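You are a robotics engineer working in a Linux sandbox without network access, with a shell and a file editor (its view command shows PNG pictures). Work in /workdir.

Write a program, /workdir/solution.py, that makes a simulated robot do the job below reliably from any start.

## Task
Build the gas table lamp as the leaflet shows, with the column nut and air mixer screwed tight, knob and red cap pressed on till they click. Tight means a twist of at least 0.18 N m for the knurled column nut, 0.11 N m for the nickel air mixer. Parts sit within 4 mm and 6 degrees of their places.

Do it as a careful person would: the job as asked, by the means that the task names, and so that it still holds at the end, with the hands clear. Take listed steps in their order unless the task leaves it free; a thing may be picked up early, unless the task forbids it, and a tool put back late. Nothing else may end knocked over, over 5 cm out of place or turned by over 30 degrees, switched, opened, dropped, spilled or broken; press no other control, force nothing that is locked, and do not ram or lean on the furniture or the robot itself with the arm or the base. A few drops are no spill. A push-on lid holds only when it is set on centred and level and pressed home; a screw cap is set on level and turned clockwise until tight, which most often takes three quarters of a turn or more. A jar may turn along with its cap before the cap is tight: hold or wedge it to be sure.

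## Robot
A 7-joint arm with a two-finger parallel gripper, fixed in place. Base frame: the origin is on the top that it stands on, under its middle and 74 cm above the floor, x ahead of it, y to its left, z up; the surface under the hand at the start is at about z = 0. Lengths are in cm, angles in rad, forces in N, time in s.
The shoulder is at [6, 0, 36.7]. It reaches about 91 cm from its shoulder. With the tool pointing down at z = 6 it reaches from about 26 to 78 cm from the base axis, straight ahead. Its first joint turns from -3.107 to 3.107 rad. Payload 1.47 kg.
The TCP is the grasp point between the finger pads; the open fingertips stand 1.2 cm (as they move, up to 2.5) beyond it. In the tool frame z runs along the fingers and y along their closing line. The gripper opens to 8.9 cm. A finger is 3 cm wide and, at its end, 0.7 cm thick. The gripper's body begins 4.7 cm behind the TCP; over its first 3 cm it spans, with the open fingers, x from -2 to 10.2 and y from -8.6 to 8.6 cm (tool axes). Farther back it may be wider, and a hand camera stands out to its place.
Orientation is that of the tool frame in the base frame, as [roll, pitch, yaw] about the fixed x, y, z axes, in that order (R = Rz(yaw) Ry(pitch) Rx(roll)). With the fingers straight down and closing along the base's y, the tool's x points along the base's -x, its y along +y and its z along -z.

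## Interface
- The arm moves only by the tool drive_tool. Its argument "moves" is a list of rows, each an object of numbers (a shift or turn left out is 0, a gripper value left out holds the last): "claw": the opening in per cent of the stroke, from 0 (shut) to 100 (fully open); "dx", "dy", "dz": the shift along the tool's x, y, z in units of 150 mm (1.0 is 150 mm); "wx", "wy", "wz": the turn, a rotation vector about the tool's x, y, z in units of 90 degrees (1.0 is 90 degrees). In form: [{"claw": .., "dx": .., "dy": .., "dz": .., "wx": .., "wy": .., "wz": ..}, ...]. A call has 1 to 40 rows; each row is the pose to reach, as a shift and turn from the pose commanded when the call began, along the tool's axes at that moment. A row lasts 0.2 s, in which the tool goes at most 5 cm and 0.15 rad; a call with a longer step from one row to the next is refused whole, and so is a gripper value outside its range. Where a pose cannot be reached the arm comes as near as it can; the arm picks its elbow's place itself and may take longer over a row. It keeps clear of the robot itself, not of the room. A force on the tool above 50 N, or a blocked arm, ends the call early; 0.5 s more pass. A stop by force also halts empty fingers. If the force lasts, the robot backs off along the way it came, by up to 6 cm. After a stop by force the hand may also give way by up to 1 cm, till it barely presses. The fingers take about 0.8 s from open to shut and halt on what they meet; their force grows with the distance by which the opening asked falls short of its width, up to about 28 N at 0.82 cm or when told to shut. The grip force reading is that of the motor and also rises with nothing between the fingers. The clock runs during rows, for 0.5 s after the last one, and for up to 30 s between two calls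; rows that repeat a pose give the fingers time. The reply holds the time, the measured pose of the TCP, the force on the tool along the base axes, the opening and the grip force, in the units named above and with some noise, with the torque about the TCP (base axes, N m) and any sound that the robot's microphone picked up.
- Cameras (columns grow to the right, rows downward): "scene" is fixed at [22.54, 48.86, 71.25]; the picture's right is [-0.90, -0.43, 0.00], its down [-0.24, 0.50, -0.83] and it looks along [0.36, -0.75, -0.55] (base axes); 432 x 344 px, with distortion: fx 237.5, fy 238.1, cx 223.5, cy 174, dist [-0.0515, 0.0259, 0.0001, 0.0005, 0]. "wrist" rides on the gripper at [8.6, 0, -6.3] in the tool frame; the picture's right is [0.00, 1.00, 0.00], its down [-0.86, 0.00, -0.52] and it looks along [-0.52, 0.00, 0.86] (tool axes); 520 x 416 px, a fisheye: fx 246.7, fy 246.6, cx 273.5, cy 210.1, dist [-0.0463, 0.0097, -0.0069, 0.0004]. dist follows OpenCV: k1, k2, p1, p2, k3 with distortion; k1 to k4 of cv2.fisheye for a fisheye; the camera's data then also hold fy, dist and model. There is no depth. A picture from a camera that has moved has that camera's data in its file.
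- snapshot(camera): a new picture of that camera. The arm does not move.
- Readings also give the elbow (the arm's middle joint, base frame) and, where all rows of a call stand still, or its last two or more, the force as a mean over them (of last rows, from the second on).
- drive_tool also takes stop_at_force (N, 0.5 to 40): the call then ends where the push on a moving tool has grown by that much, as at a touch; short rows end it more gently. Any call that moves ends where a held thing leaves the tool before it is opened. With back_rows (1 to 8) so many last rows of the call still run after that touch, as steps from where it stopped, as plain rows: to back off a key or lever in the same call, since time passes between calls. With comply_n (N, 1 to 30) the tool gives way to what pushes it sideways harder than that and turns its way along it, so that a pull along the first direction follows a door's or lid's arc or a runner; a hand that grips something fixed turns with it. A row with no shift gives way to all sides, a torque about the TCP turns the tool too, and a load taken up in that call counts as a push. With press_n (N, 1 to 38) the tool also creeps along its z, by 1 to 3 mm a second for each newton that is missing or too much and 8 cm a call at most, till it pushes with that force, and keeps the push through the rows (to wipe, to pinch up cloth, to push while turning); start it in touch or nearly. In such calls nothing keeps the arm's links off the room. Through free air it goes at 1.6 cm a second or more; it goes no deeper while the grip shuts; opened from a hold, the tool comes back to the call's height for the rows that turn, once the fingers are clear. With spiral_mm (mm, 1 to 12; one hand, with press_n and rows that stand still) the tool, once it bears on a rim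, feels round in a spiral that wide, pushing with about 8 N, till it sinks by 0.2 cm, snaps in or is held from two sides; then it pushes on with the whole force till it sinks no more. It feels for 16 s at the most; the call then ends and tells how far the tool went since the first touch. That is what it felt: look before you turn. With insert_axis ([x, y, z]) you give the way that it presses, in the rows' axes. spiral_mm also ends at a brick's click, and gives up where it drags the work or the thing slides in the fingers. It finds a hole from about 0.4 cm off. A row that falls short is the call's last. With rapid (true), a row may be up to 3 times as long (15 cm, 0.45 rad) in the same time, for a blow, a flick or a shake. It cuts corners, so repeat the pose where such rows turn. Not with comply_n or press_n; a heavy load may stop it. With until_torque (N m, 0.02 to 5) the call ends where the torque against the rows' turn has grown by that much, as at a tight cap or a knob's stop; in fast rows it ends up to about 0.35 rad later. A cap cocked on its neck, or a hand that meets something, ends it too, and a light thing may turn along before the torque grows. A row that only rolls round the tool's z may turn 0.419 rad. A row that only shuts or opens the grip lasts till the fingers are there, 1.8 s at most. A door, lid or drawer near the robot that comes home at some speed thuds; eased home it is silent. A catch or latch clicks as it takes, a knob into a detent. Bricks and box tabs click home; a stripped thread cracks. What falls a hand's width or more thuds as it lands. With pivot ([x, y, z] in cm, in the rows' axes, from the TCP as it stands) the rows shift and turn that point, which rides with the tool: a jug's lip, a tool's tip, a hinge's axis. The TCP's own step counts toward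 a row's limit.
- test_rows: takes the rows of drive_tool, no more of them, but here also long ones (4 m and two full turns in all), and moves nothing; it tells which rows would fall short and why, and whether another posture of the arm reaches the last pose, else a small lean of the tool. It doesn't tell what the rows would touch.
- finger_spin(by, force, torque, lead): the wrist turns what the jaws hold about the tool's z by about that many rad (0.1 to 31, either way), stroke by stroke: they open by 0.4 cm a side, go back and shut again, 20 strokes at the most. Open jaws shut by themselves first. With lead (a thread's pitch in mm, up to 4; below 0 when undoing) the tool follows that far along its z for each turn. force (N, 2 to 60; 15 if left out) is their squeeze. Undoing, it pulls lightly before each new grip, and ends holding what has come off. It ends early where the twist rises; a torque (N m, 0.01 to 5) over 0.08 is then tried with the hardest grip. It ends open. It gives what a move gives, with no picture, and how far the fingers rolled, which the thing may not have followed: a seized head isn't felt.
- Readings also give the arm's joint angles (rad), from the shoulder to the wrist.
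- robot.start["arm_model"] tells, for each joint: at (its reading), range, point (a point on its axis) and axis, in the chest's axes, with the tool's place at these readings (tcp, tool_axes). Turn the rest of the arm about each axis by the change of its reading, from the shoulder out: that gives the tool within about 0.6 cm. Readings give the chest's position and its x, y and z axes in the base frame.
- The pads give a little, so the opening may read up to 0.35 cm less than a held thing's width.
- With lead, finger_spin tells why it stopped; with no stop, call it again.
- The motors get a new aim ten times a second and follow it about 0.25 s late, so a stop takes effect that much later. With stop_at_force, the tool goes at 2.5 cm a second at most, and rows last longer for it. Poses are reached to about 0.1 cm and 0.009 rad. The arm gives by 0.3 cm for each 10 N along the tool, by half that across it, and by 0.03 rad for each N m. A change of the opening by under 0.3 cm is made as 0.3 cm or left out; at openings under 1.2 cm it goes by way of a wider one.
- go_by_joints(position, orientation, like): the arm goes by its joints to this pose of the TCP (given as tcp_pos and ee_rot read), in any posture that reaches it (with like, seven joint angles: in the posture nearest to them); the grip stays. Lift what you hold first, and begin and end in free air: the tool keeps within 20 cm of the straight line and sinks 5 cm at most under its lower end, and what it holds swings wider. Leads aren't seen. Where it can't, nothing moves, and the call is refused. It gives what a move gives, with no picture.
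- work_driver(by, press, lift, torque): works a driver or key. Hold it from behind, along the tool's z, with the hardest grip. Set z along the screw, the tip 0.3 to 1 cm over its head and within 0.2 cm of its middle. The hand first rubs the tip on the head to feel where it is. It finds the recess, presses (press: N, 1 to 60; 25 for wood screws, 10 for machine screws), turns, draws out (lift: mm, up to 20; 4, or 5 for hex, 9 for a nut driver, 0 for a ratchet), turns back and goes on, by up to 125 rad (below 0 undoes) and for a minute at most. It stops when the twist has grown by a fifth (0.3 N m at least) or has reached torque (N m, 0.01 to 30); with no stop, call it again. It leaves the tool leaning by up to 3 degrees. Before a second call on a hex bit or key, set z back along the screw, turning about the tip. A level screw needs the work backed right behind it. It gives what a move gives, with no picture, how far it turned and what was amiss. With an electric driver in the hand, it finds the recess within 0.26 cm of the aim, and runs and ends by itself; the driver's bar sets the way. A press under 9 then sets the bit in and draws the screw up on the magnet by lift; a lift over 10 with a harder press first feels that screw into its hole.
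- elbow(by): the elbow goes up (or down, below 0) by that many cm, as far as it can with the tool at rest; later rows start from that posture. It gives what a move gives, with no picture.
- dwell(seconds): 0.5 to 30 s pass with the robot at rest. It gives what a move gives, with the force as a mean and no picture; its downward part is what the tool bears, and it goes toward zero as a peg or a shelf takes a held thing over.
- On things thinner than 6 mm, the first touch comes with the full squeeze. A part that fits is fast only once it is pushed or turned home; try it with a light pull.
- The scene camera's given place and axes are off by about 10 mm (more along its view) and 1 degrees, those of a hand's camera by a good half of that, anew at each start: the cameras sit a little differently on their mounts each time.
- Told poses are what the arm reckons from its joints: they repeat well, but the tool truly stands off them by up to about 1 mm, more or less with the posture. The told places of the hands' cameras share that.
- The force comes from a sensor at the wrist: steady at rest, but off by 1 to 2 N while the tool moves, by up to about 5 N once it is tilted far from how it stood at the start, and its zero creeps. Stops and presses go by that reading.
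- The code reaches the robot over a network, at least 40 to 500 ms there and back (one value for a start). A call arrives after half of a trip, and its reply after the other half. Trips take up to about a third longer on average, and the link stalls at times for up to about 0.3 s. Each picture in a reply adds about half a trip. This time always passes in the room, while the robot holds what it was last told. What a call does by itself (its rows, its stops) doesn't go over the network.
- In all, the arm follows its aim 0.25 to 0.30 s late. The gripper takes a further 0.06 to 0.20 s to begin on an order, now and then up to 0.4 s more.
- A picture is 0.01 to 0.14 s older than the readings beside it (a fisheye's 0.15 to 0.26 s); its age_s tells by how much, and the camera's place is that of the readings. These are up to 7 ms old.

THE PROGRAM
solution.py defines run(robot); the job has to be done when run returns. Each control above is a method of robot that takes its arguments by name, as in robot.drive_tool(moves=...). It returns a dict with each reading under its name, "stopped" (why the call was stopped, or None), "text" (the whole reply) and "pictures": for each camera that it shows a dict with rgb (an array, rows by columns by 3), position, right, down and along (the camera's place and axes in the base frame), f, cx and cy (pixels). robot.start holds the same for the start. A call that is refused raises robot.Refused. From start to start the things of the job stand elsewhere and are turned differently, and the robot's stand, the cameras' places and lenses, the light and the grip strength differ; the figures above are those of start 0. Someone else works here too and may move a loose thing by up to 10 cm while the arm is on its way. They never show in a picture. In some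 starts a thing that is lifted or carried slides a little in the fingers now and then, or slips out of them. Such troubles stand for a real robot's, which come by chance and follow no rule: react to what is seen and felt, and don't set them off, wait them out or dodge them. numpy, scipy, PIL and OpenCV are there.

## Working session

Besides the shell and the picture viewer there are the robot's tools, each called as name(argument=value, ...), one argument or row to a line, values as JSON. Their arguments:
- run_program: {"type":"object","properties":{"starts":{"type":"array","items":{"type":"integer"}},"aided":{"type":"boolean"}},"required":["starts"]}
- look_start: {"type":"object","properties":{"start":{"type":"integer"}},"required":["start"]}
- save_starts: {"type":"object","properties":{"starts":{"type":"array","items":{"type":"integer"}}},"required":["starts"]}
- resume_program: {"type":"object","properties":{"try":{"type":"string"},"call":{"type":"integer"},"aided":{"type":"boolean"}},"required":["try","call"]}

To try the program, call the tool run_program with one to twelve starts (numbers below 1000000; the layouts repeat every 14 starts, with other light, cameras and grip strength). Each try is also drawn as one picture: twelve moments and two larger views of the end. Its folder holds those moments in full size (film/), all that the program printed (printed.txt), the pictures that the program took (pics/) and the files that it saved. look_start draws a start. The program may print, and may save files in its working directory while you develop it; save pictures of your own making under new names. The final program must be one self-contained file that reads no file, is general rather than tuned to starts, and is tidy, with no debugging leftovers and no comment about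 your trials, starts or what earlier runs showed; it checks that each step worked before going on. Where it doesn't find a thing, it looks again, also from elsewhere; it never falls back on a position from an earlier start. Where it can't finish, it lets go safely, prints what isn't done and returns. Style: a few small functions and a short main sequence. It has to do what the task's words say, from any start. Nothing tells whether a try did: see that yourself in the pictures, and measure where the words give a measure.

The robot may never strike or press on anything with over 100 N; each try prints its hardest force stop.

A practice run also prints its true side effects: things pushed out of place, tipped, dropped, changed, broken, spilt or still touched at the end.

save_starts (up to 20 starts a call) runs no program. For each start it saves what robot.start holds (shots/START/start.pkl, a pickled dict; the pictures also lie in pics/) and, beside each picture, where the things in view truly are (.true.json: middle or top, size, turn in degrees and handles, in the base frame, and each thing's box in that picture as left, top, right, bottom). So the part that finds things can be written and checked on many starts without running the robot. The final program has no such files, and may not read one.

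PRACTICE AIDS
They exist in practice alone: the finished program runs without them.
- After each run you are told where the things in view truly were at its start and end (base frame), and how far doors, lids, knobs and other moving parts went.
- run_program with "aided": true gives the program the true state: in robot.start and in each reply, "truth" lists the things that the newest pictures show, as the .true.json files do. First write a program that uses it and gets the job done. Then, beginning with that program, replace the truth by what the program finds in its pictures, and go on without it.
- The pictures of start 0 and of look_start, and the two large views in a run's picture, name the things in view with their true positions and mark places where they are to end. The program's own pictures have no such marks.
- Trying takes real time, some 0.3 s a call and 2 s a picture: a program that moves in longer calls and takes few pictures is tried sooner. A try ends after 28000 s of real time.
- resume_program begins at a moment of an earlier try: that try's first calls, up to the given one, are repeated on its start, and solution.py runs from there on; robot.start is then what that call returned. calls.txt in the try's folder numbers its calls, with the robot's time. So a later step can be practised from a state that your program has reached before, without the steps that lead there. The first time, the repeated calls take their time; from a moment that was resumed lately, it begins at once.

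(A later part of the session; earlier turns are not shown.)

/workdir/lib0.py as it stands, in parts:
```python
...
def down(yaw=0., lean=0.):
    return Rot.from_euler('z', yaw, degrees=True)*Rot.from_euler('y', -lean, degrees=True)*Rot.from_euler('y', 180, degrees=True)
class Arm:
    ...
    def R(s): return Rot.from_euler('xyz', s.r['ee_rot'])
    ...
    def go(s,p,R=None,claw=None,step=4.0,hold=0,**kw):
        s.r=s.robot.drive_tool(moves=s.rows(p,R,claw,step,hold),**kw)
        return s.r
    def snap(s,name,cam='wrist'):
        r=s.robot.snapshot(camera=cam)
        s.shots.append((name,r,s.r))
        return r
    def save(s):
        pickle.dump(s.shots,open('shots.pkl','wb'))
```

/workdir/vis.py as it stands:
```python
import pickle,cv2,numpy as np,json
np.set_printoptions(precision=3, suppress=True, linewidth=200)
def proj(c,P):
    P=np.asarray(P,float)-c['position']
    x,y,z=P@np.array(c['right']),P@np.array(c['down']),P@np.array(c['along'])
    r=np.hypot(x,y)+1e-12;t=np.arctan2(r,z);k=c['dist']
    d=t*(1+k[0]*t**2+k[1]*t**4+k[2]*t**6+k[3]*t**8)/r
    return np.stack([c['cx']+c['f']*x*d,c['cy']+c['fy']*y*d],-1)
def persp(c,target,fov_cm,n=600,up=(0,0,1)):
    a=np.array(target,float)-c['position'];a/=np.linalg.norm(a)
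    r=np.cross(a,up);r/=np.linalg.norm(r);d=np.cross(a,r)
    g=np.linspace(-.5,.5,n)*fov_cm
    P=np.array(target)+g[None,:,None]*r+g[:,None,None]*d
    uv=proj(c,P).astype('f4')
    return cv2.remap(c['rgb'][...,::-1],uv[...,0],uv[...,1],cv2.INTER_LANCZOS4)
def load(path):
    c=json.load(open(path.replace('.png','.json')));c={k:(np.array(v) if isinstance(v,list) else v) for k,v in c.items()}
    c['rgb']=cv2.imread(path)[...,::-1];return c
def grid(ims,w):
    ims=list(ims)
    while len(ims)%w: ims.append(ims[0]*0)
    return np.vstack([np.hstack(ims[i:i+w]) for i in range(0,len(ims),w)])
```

View /workdir/v/a.png

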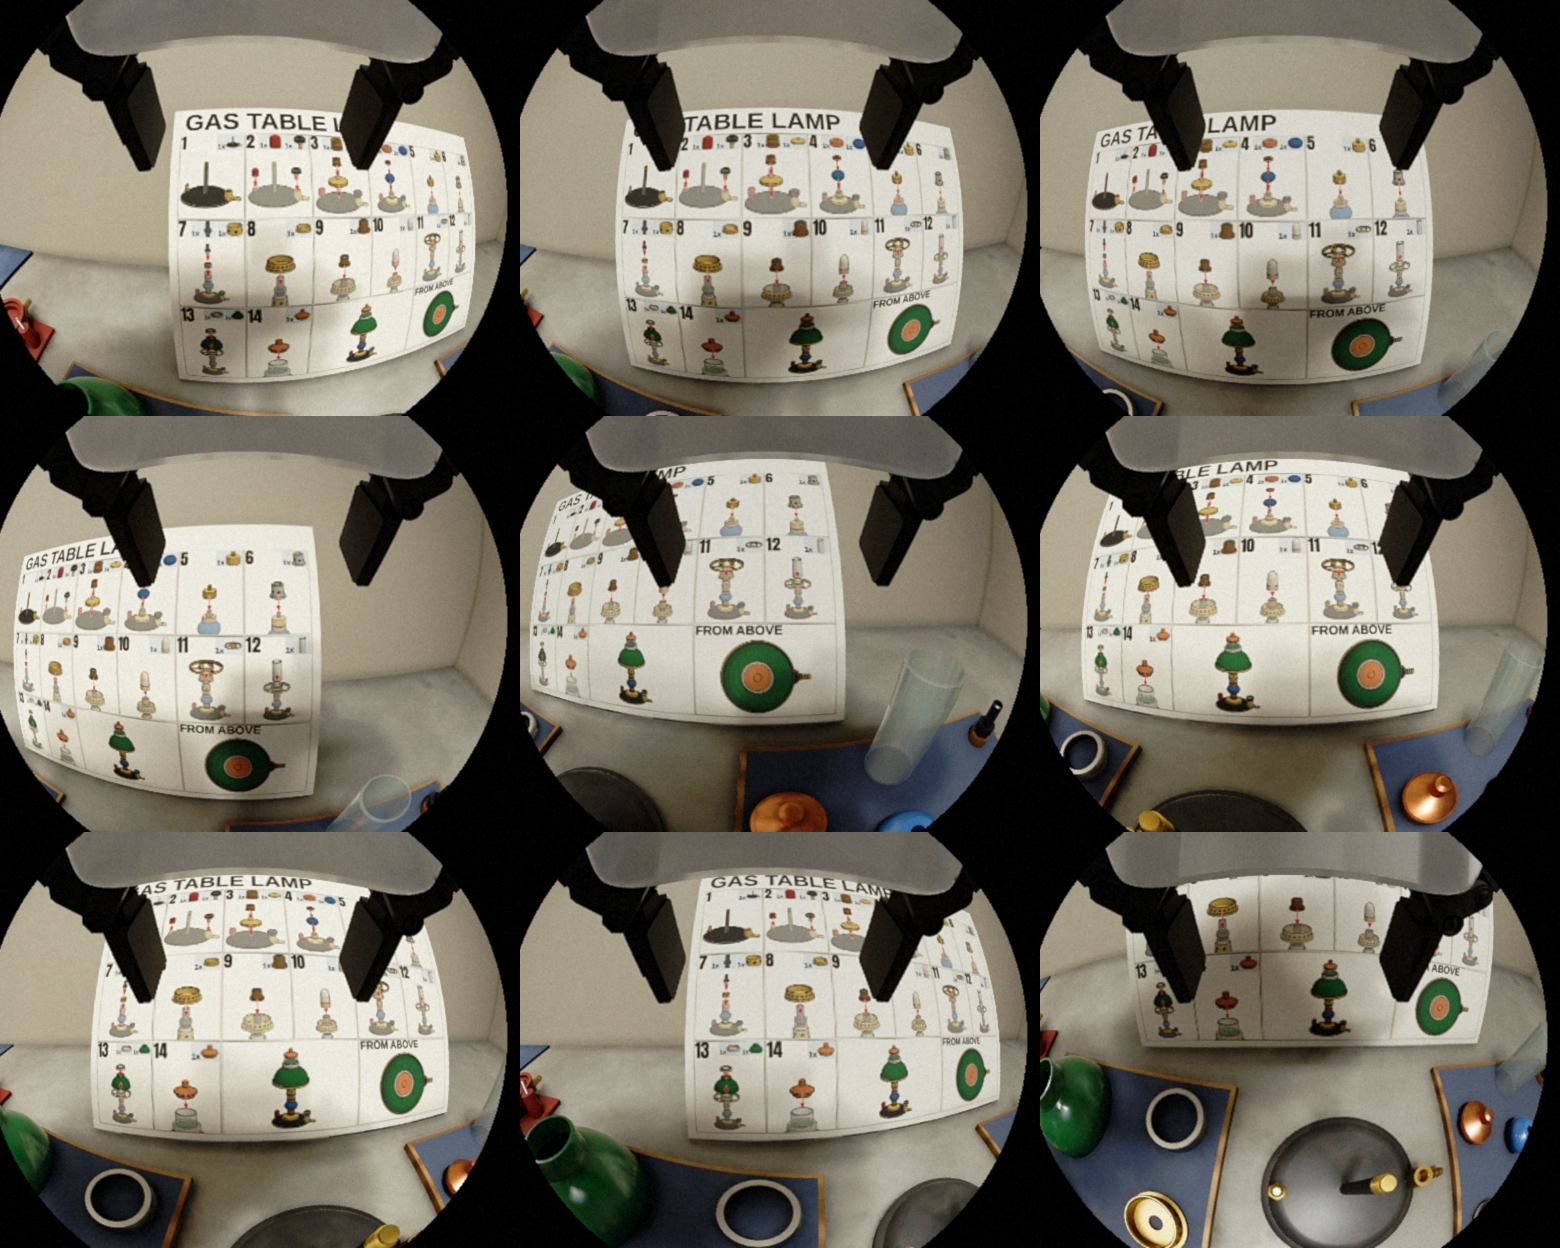

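```bash
cd /workdir; cat >> vis.py <<'E'
def ray(c,uv):
    K=np.array([[c['f'],0,c['cx']],[0,c['fy'],c['cy']],[0,0,1]])
    x,y=cv2.fisheye.undistortPoints(np.array([[uv]],float),K,np.array(c['dist'],float))[0,0]
    d=x*c['right']+y*c['down']+c['along'];return d/np.linalg.norm(d)
def tri(obs):
    A=0;b=0
    for c,uv in obs:
        d=ray(c,uv);M=np.eye(3)-np.outer(d,d);A=A+M;b=b+M@c['position']
    return np.linalg.solve(A,b)
def onz(c,uv,z):
    d=ray(c,uv);return c['position']+d*(z-c['position'][2])/d[2]
E
python -c "
from vis import *
S=pickle.load(open('runs/003_start0/shots.pkl','rb'))
C=[s[1]['pictures']['wrist'] for s in S]
f=lambda x,y:(519-x%520,415-y%416)
print(tri([(C[0],f(175,111)),(C[1],f(626,122)),(C[2],f(1096,133))]))
print(tri([(C[0],f(181,380)),(C[1],f(632,367)),(C[7],f(689,1139))]))
print(tri([(C[3],f(312,528)),(C[2],f(1413,116))]))
print(tri([(C[3],f(313,796)),(C[4],f(843,721)),(C[5],f(1436,708))]))
cv2.imwrite('v/a.png',cv2.resize(grid([C[i]['rgb'][::-1,::-1,::-1] for i in (12,13,14,16)],2),None,fx=1.5,fy=1.5,interpolation=cv2.INTER_CUBIC))
"
```

```text
[ 61.504 -18.362  25.549]
[ 46.593 -18.751  -0.11 ]
[ 65.391 -61.062  25.855]
[ 46.978 -60.407  -0.191]
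```

View /workdir/v/a.png

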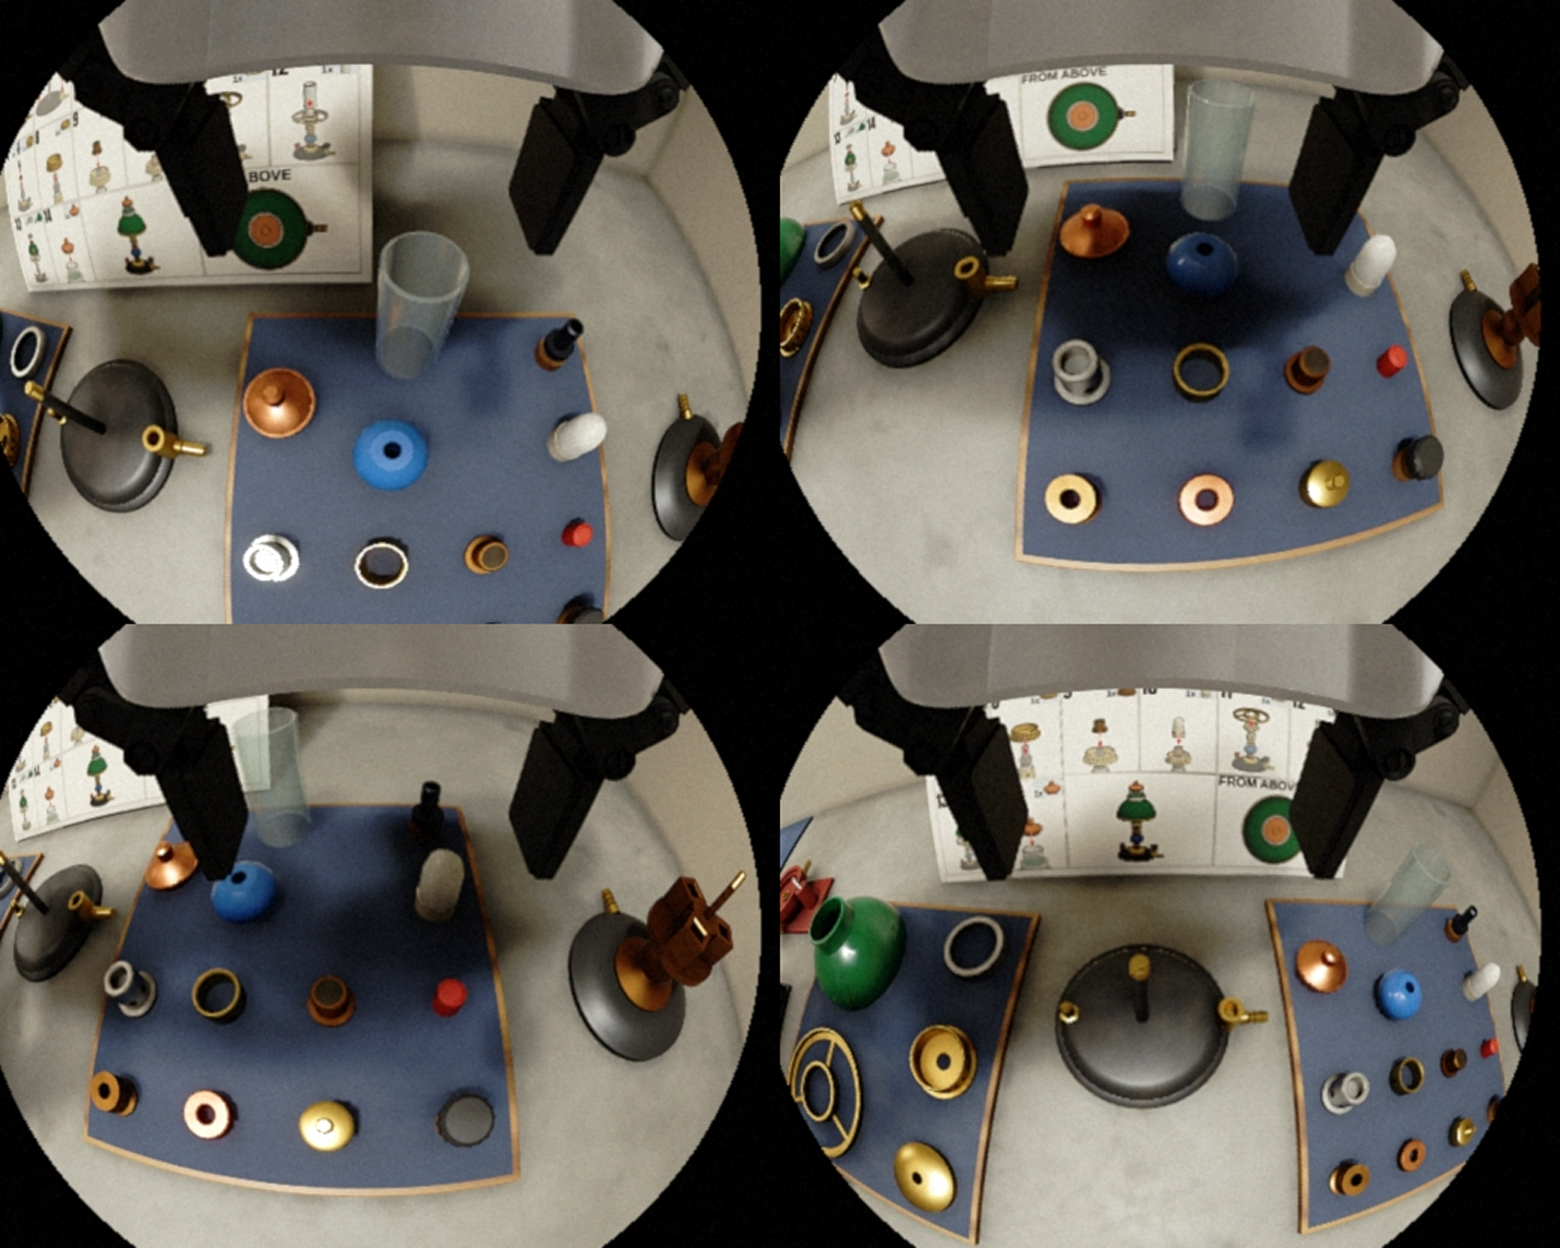

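```bash
cd /workdir; cat > e2.py <<'E'
def run(robot):
    a=Arm(robot)
    def cam(c,R,name):
        p=np.array(c)-R.apply([8.6,0,-6.3])
        r=a.go(p,R)
        if r['stopped'] or np.linalg.norm(a.p-p)>.3: print(name,c,r['stopped'],a.p-p)
        if name: a.snap(name)
    n=np.array([-.866,0,.5]);u=np.array([.5,0,.866])
    for s,ys,lean,d in [(21,[-29,-36,-43,-50,-56],50,11),(13,[-55,-49,-43,-36,-29,-23],48,11.5),(5.5,[-24,-30,-40],40,12)]:
        for y in ys:
            cam(np.array([47,y,0])+s*u+d*n,down(0,lean),'leaf')
    cam([30,-40,24],down(0,20),None)
    cam([19,-40,22],down(0,20),None)
    cam([21,-39,12],down(0,35),'foot')
    cam([19,-39,6],down(0,40),'foot')
    cam([14,-45,12],down(0,30),None)
    for y in (-54,-60,-67,-72):
        cam([12,y,6],down(0,40),'row1')
    for y in (-72,-67,-60,-54):
        cam([19,y,8],down(0,35),'row2')
    cam([26,-57,9],down(0,35),'row3')
    cam([24,-66,12],down(-25,40),'row3')
    cam([27,-68,9],down(-35,45),'row3')
    cam([32,-68.5,11],down(-50,45),'row3')
    a.save()
E
cat lib0.py e2.py > solution.py
```

```text
(no output)
```

run_program(
  starts=[0],
  aided=true,
)

```text
start 0: the program ran to its end; ended at 66 s after 59 calls; force stops 0; side effects: none; picture: runs/004_start0/film.png
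truly, at the start (base frame, cm): table lamp foot middle [33.2, -40.5, 5.1], turned -91.0 degrees; brass foot cover middle [19.0, -22.6, 1.6], turned -97.0 degrees; bronze spindle middle [19.2, -53.7, 1.9], turned -90.0 degrees; blue china ball middle [33.3, -61.0, 2.4], turned -90.0 degrees; copper collar middle [19.2, -60.3, 1.4], turned -90.0 degrees; air shutter ring middle [26.2, -60.3, 1.7], turned -90.0 degrees; blued mixing tube middle [40.1, -73.6, 3.3], turned -90.0 degrees; pierced gallery middle [29.0, -23.7, 1.8], turned -97.0 degrees; bronze burner head middle [26.2, -66.9, 1.9], turned -90.0 degrees; white lamp mantle middle [33.1, -73.6, 3.4], turned -90.0 degrees; shade carrier middle [23.1, -8.6, 1.5], turned -97.0 degrees; glass chimney middle [40.9, -62.4, 5.9], turned -90.0 degrees; green glass shade middle [38.2, -10.4, 4.3], turned -97.0 degrees; nickel shade crown middle [38.9, -24.9, 1.5], turned -97.0 degrees; copper smoke cowl middle [36.7, -53.8, 2.5], turned -90.0 degrees; knurled column nut middle [19.2, -66.9, 2.2], turned -90.0 degrees
truly, at the end (base frame, cm): table lamp foot middle [33.2, -40.5, 5.1], turned -91.0 degrees; brass foot cover middle [19.0, -22.6, 1.6], turned -97.0 degrees; blue china ball middle [33.3, -61.0, 2.4], turned -90.0 degrees; air shutter ring middle [26.2, -60.3, 1.7], turned -90.0 degrees; blued mixing tube middle [40.1, -73.6, 3.3], turned -90.0 degrees; pierced gallery middle [29.0, -23.7, 1.8], turned -97.0 degrees; bronze burner head middle [26.2, -66.9, 1.9], turned -90.0 degrees; white lamp mantle middle [33.1, -73.6, 3.4], turned -90.0 degrees; shade carrier middle [23.1, -8.6, 1.5], turned -97.0 degrees; glass chimney middle [40.9, -62.4, 5.9], turned -90.0 degrees; green glass shade middle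 [38.2, -10.4, 4.3], turned -97.0 degrees; nickel shade crown middle [38.9, -24.9, 1.5], turned -97.0 degrees; copper smoke cowl middle [36.7, -53.8, 2.5], turned -90.0 degrees; nickel air mixer middle [26.2, -53.7, 2.3], turned -90.0 degrees; lamp burner parts board middle [29.7, -63.7, 1.0], turned -90.0 degrees; gasolier stand middle [27.8, -89.0, 6.7], turned -90.0 degrees
row1 [12, -72, 6] None [0.022 0.46  0.338]
row2 [19, -72, 8] None [-3.698  0.49  -0.632]
```

```bash
cd /workdir; python -c "
from vis import *
S=pickle.load(open('runs/004_start0/shots.pkl','rb'))
C=[s[1]['pictures']['wrist'] for s in S]
u=np.array([.5,0,.866])
def cell(c,y,s,w=8.4,h=10.4,k=37):
    P=np.array([47,y,0])+(s-(np.arange(int(h*k))/k-h/2))[:,None,None]*u+(np.arange(int(w*k))/k-w/2)[None,:,None]*np.array([0,-1,0])
    uv=proj(c,P).astype('f4');return cv2.remap(c['rgb'][...,::-1],uv[...,0],uv[...,1],cv2.INTER_LANCZOS4)
Y=[-22.5,-29.3,-36.2,-43,-49.8,-56.6]
ims=[cell(C[i],Y[i+1],22) for i in range(5)]+[cell(C[10-i],Y[i],13.3) for i in range(6)]+[cell(C[11],Y[0],4.8),cell(C[12],Y[1],4.8),cell(C[13],-39.6,4.8)]
cv2.imwrite('v/a.png',grid(ims,5))
print([(i,s[0]) for i,s in enumerate(S)][14:])
T={}
for s in S:
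  for t in s[1]['truth']: T[t['name']]=t
print([(k,t['centre'],t['size']) for k,t in T.items()][16:])
ims=[persp(C[15],(33.2,-40.5,4),19,520),persp(C[15],(33.2,-45.5,2),7,520),persp(C[15],(33.2,-34,2),7,520)]
top=np.hstack(ims)
ims=[persp(C[16+i],(19.2,-53.7-6.6*i,2.2),5,390) for i in range(4)]+[persp(C[23-i],(26.2,-53.7-6.6*i,2.2),5,390) for i in range(4)]
cv2.imwrite('v/b.png',np.vstack([top,grid(ims,4)]))
ims=[persp(C[24],(36.7,-53.8,2.5),7,390),persp(C[24],(33.3,-61,2.5),7,390),persp(C[26],(33.1,-73.6,3.4),7,390),persp(C[27],(40.1,-73.6,3.3),7,390),persp(C[24],(40.9,-62.4,6),12,390),persp(C[14],(33.2,-39.1,9.5),5,390),persp(C[14],(33.2,-45.5,2.5),6,390),persp(C[14],(33.2,-34,2.5),5,390)]
cv2.imwrite('v/c.png',grid(ims,4))
"
```

```text
[(14, 'foot'), (15, 'foot'), (16, 'row1'), (17, 'row1'), (18, 'row1'), (19, 'row1'), (20, 'row2'), (21, 'row2'), (22, 'row2'), (23, 'row2'), (24, 'row3'), (25, 'row3'), (26, 'row3'), (27, 'row3')]
[('blued mixing tube', [40.1, -73.6, 3.3], [2.4, 2.4, 4.8])]
```

View /workdir/v/a.png

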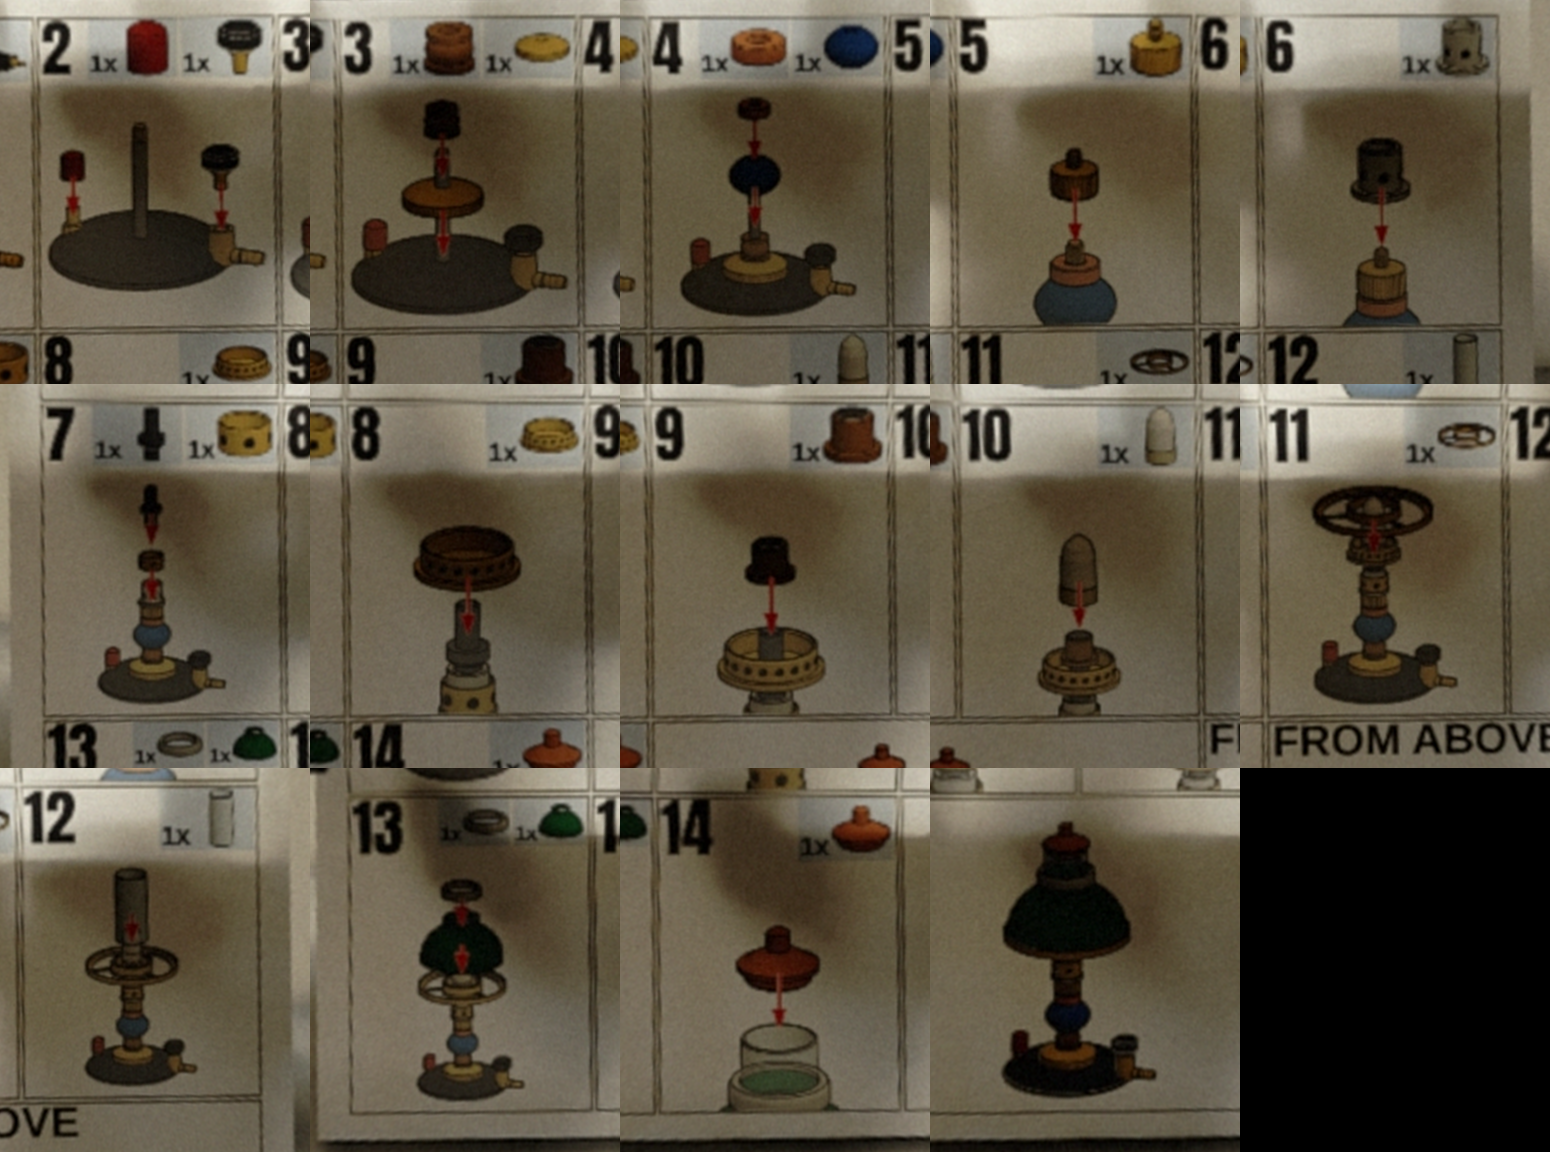

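View /workdir/v/b.png

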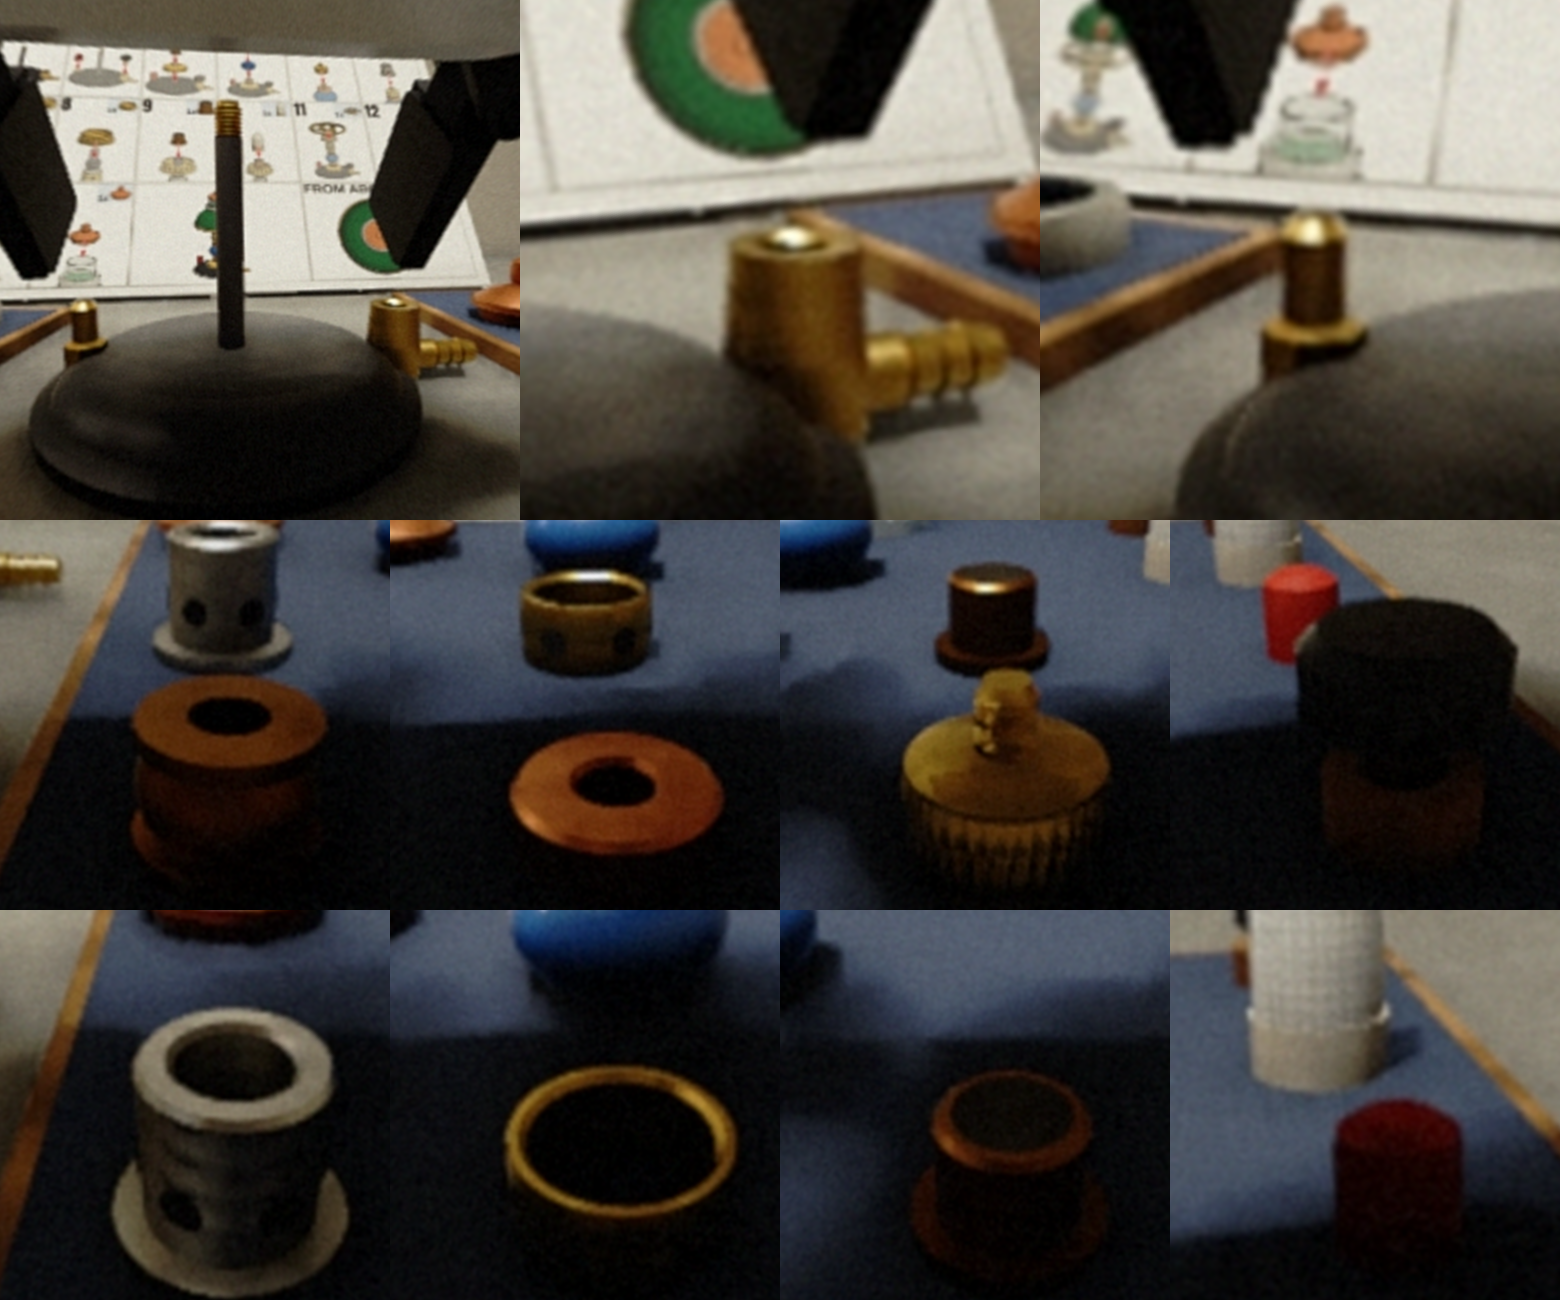

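View /workdir/v/c.png

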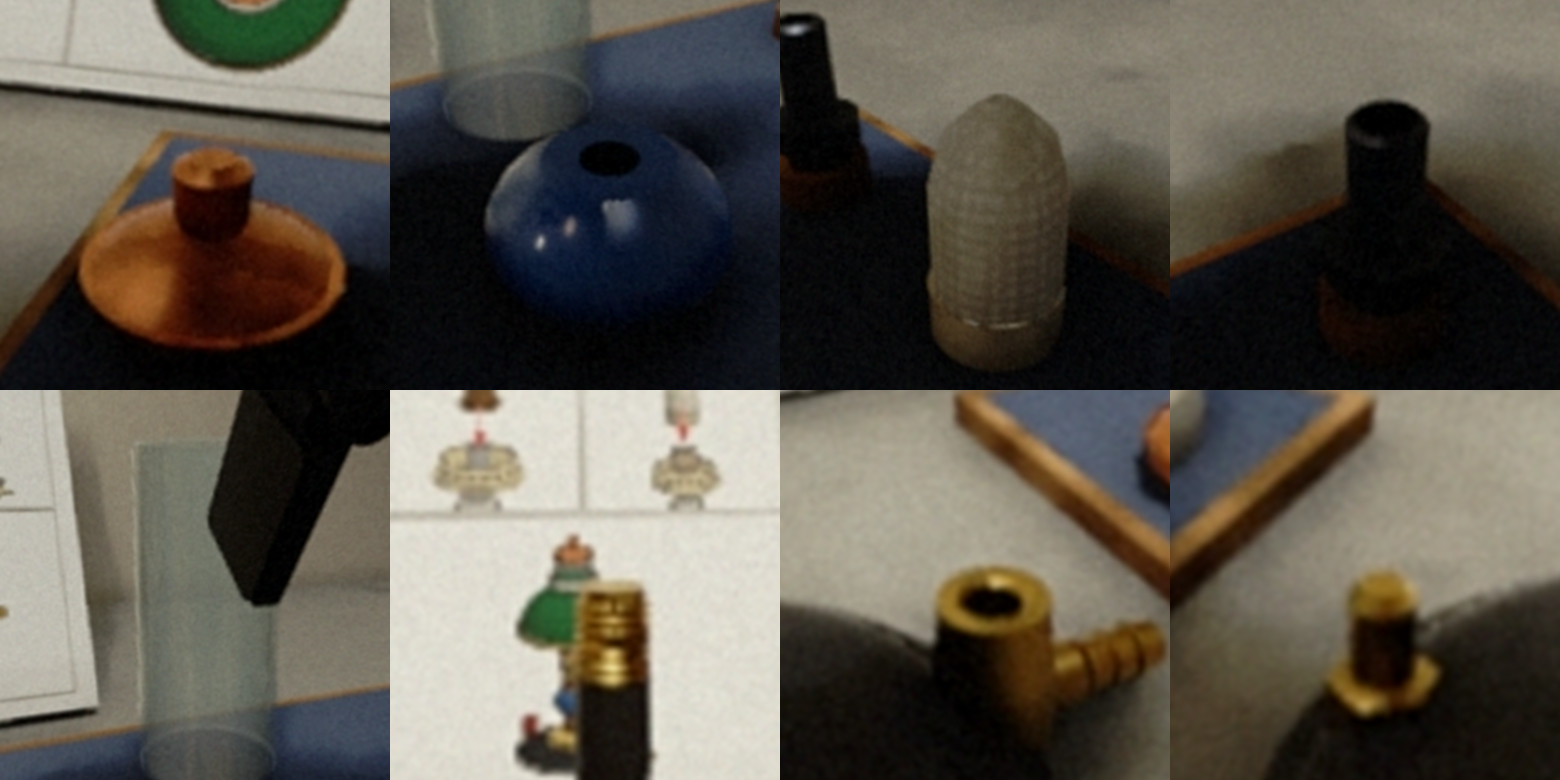

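```bash
cd /workdir; cat > e3.py <<'E'
def run(robot):
    a=Arm(robot)
    def cam(c,R,name):
        p=np.array(c)-R.apply([8.6,0,-6.3])
        r=a.go(p,R)
        if r['stopped'] or np.linalg.norm(a.p-p)>.3: print(name,c,r['stopped'],a.p-p,r['text'][-200:])
        if name: a.snap(name)
    a.go([28,-40,32],down())
    for yaw in (0,60,120,180,240):
        a.go([28,-40,24],down(yaw),hold=2);a.snap('cal')
    for p,yaw,lean in [((28,-56,18),180,-20),((28,-56,18),110,-30),((30,-25,20),120,-20),((32,-20,22),60,0)]:
        a.go(p,down(yaw,lean),hold=2);a.snap('cal')
    cam([36,-30,20],down(60,0),None)
    cam([25,-30,16],down(90,20),'t2')
    cam([24,-22,8],down(90,30),'carrier')
    cam([27,-19,7],down(110,30),'carrier')
    cam([36,-27,13],down(85,30),'shade')
    cam([24,-33,18],down(60,20),None)
    cam([21,-32,7],down(60,30),'gallery')
    cam([19,-34,6],down(90,35),'cover')
    a.go([14,-40,16],down(60))
    a.go([14,-40,8],down(90))
    def show(tag): print(tag,a.r['tcp_pos'],a.r['ee_rot'],a.r['wrist_force'],a.r['finger_gap'],a.r['stopped'])
    show('s')
    for d in [(0,0,0)]*3+[(.02,0,0)]*4+[(-.02,0,0)]*4+[(0,.05,0)]*3+[(0,0,1),(0,0,-1),(0,0,1),(0,0,-1),(1,0,0),(-1,0,0)]:
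        a.r=robot.drive_tool(moves=[dict(dx=d[0]/15,dy=d[1]/15,dz=d[2]/15)]);show(d)
    for claw in (100,70,50,30,15,0):
        a.go([14,-40,3.2],down(90),claw=claw,hold=4)
        a.go([14,-40,0.6],down(90),step=.1,stop_at_force=3);show(claw)
        if claw==100: print(a.r['text'])
        a.r=robot.drive_tool(moves=[dict(dx=0)]*2);show('  still')
        a.go([14,-40,4],down(90))
    a.save()
E
cat lib0.py e3.py > solution.py
```

```text
(no output)
```

run_program(
  starts=[0],
  aided=true,
)

```text
start 0: the program ran to its end; ended at 125 s after 79 calls; force stops 0; side effects: none; picture: runs/005_start0/film.png
truly, at the start (base frame, cm): table lamp foot middle [33.2, -40.5, 5.1], turned -91.0 degrees; brass foot cover middle [19.0, -22.6, 1.6], turned -97.0 degrees; bronze spindle middle [19.2, -53.7, 1.9], turned -90.0 degrees; blue china ball middle [33.3, -61.0, 2.4], turned -90.0 degrees; copper collar middle [19.2, -60.3, 1.4], turned -90.0 degrees; air shutter ring middle [26.2, -60.3, 1.7], turned -90.0 degrees; blued mixing tube middle [40.1, -73.6, 3.3], turned -90.0 degrees; pierced gallery middle [29.0, -23.7, 1.8], turned -97.0 degrees; bronze burner head middle [26.2, -66.9, 1.9], turned -90.0 degrees; white lamp mantle middle [33.1, -73.6, 3.4], turned -90.0 degrees; shade carrier middle [23.1, -8.6, 1.5], turned -97.0 degrees; glass chimney middle [40.9, -62.4, 5.9], turned -90.0 degrees; green glass shade middle [38.2, -10.4, 4.3], turned -97.0 degrees; nickel shade crown middle [38.9, -24.9, 1.5], turned -97.0 degrees; copper smoke cowl middle [36.7, -53.8, 2.5], turned -90.0 degrees; knurled column nut middle [19.2, -66.9, 2.2], turned -90.0 degrees
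truly, at the end (base frame, cm): table lamp foot middle [33.2, -40.5, 5.1], turned -91.0 degrees; brass foot cover middle [19.0, -22.6, 1.6], turned -97.0 degrees; bronze spindle middle [19.2, -53.7, 1.9], turned -90.0 degrees; blue china ball middle [33.3, -61.0, 2.4], turned -90.0 degrees; air shutter ring middle [26.2, -60.3, 1.7], turned -90.0 degrees; pierced gallery middle [29.0, -23.7, 1.8], turned -97.0 degrees; bronze burner head middle [26.2, -66.9, 1.9], turned -90.0 degrees; white lamp mantle middle [33.1, -73.6, 3.4], turned -90.0 degrees; shade carrier middle [23.1, -8.6, 1.5], turned -97.0 degrees; glass chimney middle [40.9, -62.4, 5.9], turned -90.0 degrees; green glass shade middle [38.2, -10.4, 4.3], turned -97.0 degrees; nickel shade crown middle [38.9, -24.9, 1.5], turned -97.0 degrees; copper smoke cowl middle [36.7, -53.8, 2.5], turned -90.0 degrees; knurled column nut middle [19.2, -66.9, 2.2], turned -90.0 degrees; nickel air mixer middle [26.2, -53.7, 2.3], turned -90.0 degrees; lamp burner parts board middle [29.7, -63.7, 1.0], turned -90.0 degrees
 7.97] [-3.141, -0.002, -1.569] [0.2, 0.3, -0.1] 8.88 None
(-1, 0, 0) [13.84, -40.03, 7.99] [-3.141, -0.002, -1.569] [0.2, 0.0, -0.3] 8.88 None
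100 [14.01, -40.0, 1.25] [3.14, -0.002, -1.569] [0.7, 0.3, 0.4] 8.88 stopped in row 23: the force on the tool changed by as much as was asked; the commanded pose now lies on the row's line, as far along as the tool got
time: 84.7
tcp_pos: [14.01, -40.0, 1.25]
ee_rot: [3.14, -0.002, -1.569]
wrist_force: [0.7, 0.3, 0.4]
moment: [-0.04, 0.08, 0.0]
finger_gap: 8.88
grip_force: 0.3
joint angles: [-0.532, 0.777, -0.689, 2.306, 1.215, 0.494, -0.667]
elbow: [24.5, -14.78, 54.8]
joints allow a turn about the tool's z of: [3.665, -4.189]
chest position: [-0.01, -0.02, 36.69]
chest axes: [[1.0, 0.0, 0.0], [0.0, 1.0, 0.0], [0.0, 0.0, 1.0]]
stopped in row 23: the force on the tool changed by as much as was asked; the commanded pose now lies on the row's line, as far along as the tool got
  still [14.0, -39.99, 1.25] [3.14, -0.003, -1.569] [0.9, -0.9, 2.0] 8.88 None
70 [13.97, -40.11, 2.1] [3.14, -0.003, -1.569] [0.4, -0.1, 0.6] 6.22 stopped in row 14: the force on the tool changed by as much as was asked; the commanded pose now lies on the row's line, as far along as the tool got
  still [13.97, -40.11, 2.11] [-3.141, -0.003, -1.569] [0.2, 0.2, 0.4] 6.22 None
50 [14.02, -39.99, 2.39] [3.14, -0.003, -1.569] [0.4, 0.3, 0.4] 4.4 stopped in row 11: the force on the tool changed by as much as was asked; the commanded pose now lies on the row's line, as far along as the tool got
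  still [14.02, -39.99, 2.39] [-3.141, -0.003, -1.569] [0.2, 0.3, 0.1] 4.4 None
30 [13.97, -40.13, 2.54] [3.138, 0.005, -1.569] [-0.1, 0.3, 0.3] 2.66 stopped in row 9: the force on the tool changed by as much as was asked; the commanded pose now lies on the row's line, as far along as the tool got
  still [13.97, -40.14, 2.55] [3.138, 0.005, -1.569] [-0.1, 0.2, 0.0] 2.66 None
15 [13.95, -40.05, 2.55] [3.141, -0.002, -1.569] [0.0, 0.2, 0.6] 1.29 stopped in row 9: the force on the tool changed by as much as was asked; the commanded pose now lies on the row's line, as far along as the tool got
  still [13.95, -40.04, 2.56] [3.141, -0.004, -1.569] [0.2, 0.2, 0.3] 1.29 None
0 [14.02, -40.04, 2.48] [3.14, -0.002, -1.575] [0.5, 0.0, 0.5] 0.0 stopped in row 10: the force on the tool changed by as much as was asked; the commanded pose now lies on the row's line, as far along as the tool got
  still [14.01, -40.04, 2.48] [3.14, -0.002, -1.575] [0.3, 0.1, 0.3] 0.0 None
```

```bash
cd /workdir; head -24 runs/005_start0/printed.txt | cut -c1-300; python -c "
from vis import *
S=pickle.load(open('runs/005_start0/shots.pkl','rb'))
C=[s[1]['pictures']['wrist'] for s in S]
ims=[persp(C[9],(23.1,-8.6,1.5),16,520),persp(C[10],(23.1,-8.6,1.5),16,520),persp(C[11],(23.1,-8.6,1.5),18,520),persp(C[12],(38.2,-10.4,4.3),15,520),persp(C[13],(29,-23.7,1.8),8,520),persp(C[14],(19,-22.6,1.6),8,520)]
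g=grid(ims,3);cv2.imwrite('v/a.png',(255*(g/255)**.7).astype('u1'))
"
```

```text
s [13.98, -39.9, 7.9] [3.141, 0.0, -1.565] [0.2, 0.1, 0.0] 8.88 None
(0, 0, 0) [13.98, -39.89, 7.95] [-3.141, -0.002, -1.569] [0.3, 0.1, -0.1] 8.88 None
(0, 0, 0) [13.99, -39.89, 7.94] [-3.141, -0.002, -1.569] [0.3, 0.2, -0.2] 8.88 None
(0, 0, 0) [13.98, -39.89, 7.94] [-3.141, -0.002, -1.569] [0.3, 0.1, -0.1] 8.88 None
(0.02, 0, 0) [13.89, -39.92, 7.94] [-3.141, -0.002, -1.569] [0.0, 0.2, 0.1] 8.88 None
(0.02, 0, 0) [13.89, -39.92, 7.94] [-3.141, -0.002, -1.569] [-0.1, 0.2, 0.0] 8.88 None
(0.02, 0, 0) [13.93, -40.02, 7.96] [-3.141, -0.002, -1.569] [0.2, -0.1, 0.1] 8.88 None
(0.02, 0, 0) [13.93, -40.01, 7.96] [-3.141, -0.002, -1.569] [0.3, -0.2, 0.1] 8.88 None
(-0.02, 0, 0) [13.93, -40.01, 7.96] [-3.141, -0.002, -1.569] [0.2, -0.1, 0.1] 8.88 None
(-0.02, 0, 0) [13.93, -40.01, 7.96] [-3.141, -0.002, -1.569] [0.2, -0.2, 0.2] 8.88 None
(-0.02, 0, 0) [13.88, -39.9, 7.93] [-3.141, 0.0, -1.569] [0.2, 0.2, 0.0] 8.88 None
(-0.02, 0, 0) [13.9, -39.92, 7.94] [-3.141, -0.002, -1.569] [0.2, -0.1, 0.3] 8.88 None
(0, 0.05, 0) [13.9, -39.92, 7.94] [-3.141, -0.002, -1.569] [0.3, -0.3, 0.0] 8.88 None
(0, 0.05, 0) [13.9, -39.92, 7.94] [-3.141, -0.002, -1.569] [0.3, -0.1, 0.1] 8.88 None
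(0, 0.05, 0) [13.81, -39.98, 7.94] [-3.141, -0.002, -1.569] [0.1, 0.0, 0.2] 8.88 None
(0, 0, 1) [13.75, -39.91, 6.96] [-3.141, -0.002, -1.569] [0.4, 0.2, 0.2] 8.88 None
(0, 0, -1) [13.78, -39.86, 7.9] [-3.141, -0.002, -1.569] [0.3, 0.0, 0.1] 8.88 None
(0, 0, 1) [13.77, -39.97, 6.9] [-3.141, -0.002, -1.569] [0.2, 0.2, 0.0] 8.88 None
(0, 0, -1) [13.86, -40.01, 8.01] [-3.141, -0.002, -1.569] [0.3, 0.1, 0.0] 8.88 None
(1, 0, 0) [13.8, -40.94, 7.97] [-3.141, -0.002, -1.569] [0.2, 0.3, -0.1] 8.88 None
(-1, 0, 0) [13.84, -40.03, 7.99] [-3.141, -0.002, -1.569] [0.2, 0.0, -0.3] 8.88 None
100 [14.01, -40.0, 1.25] [3.14, -0.002, -1.569] [0.7, 0.3, 0.4] 8.88 stopped in row 23: the force on the tool changed by as much as was asked; the commanded pose now lies on the row's line, as far along as the tool got
time: 84.7
tcp_pos: [14.01, -40.0, 1.25]
```

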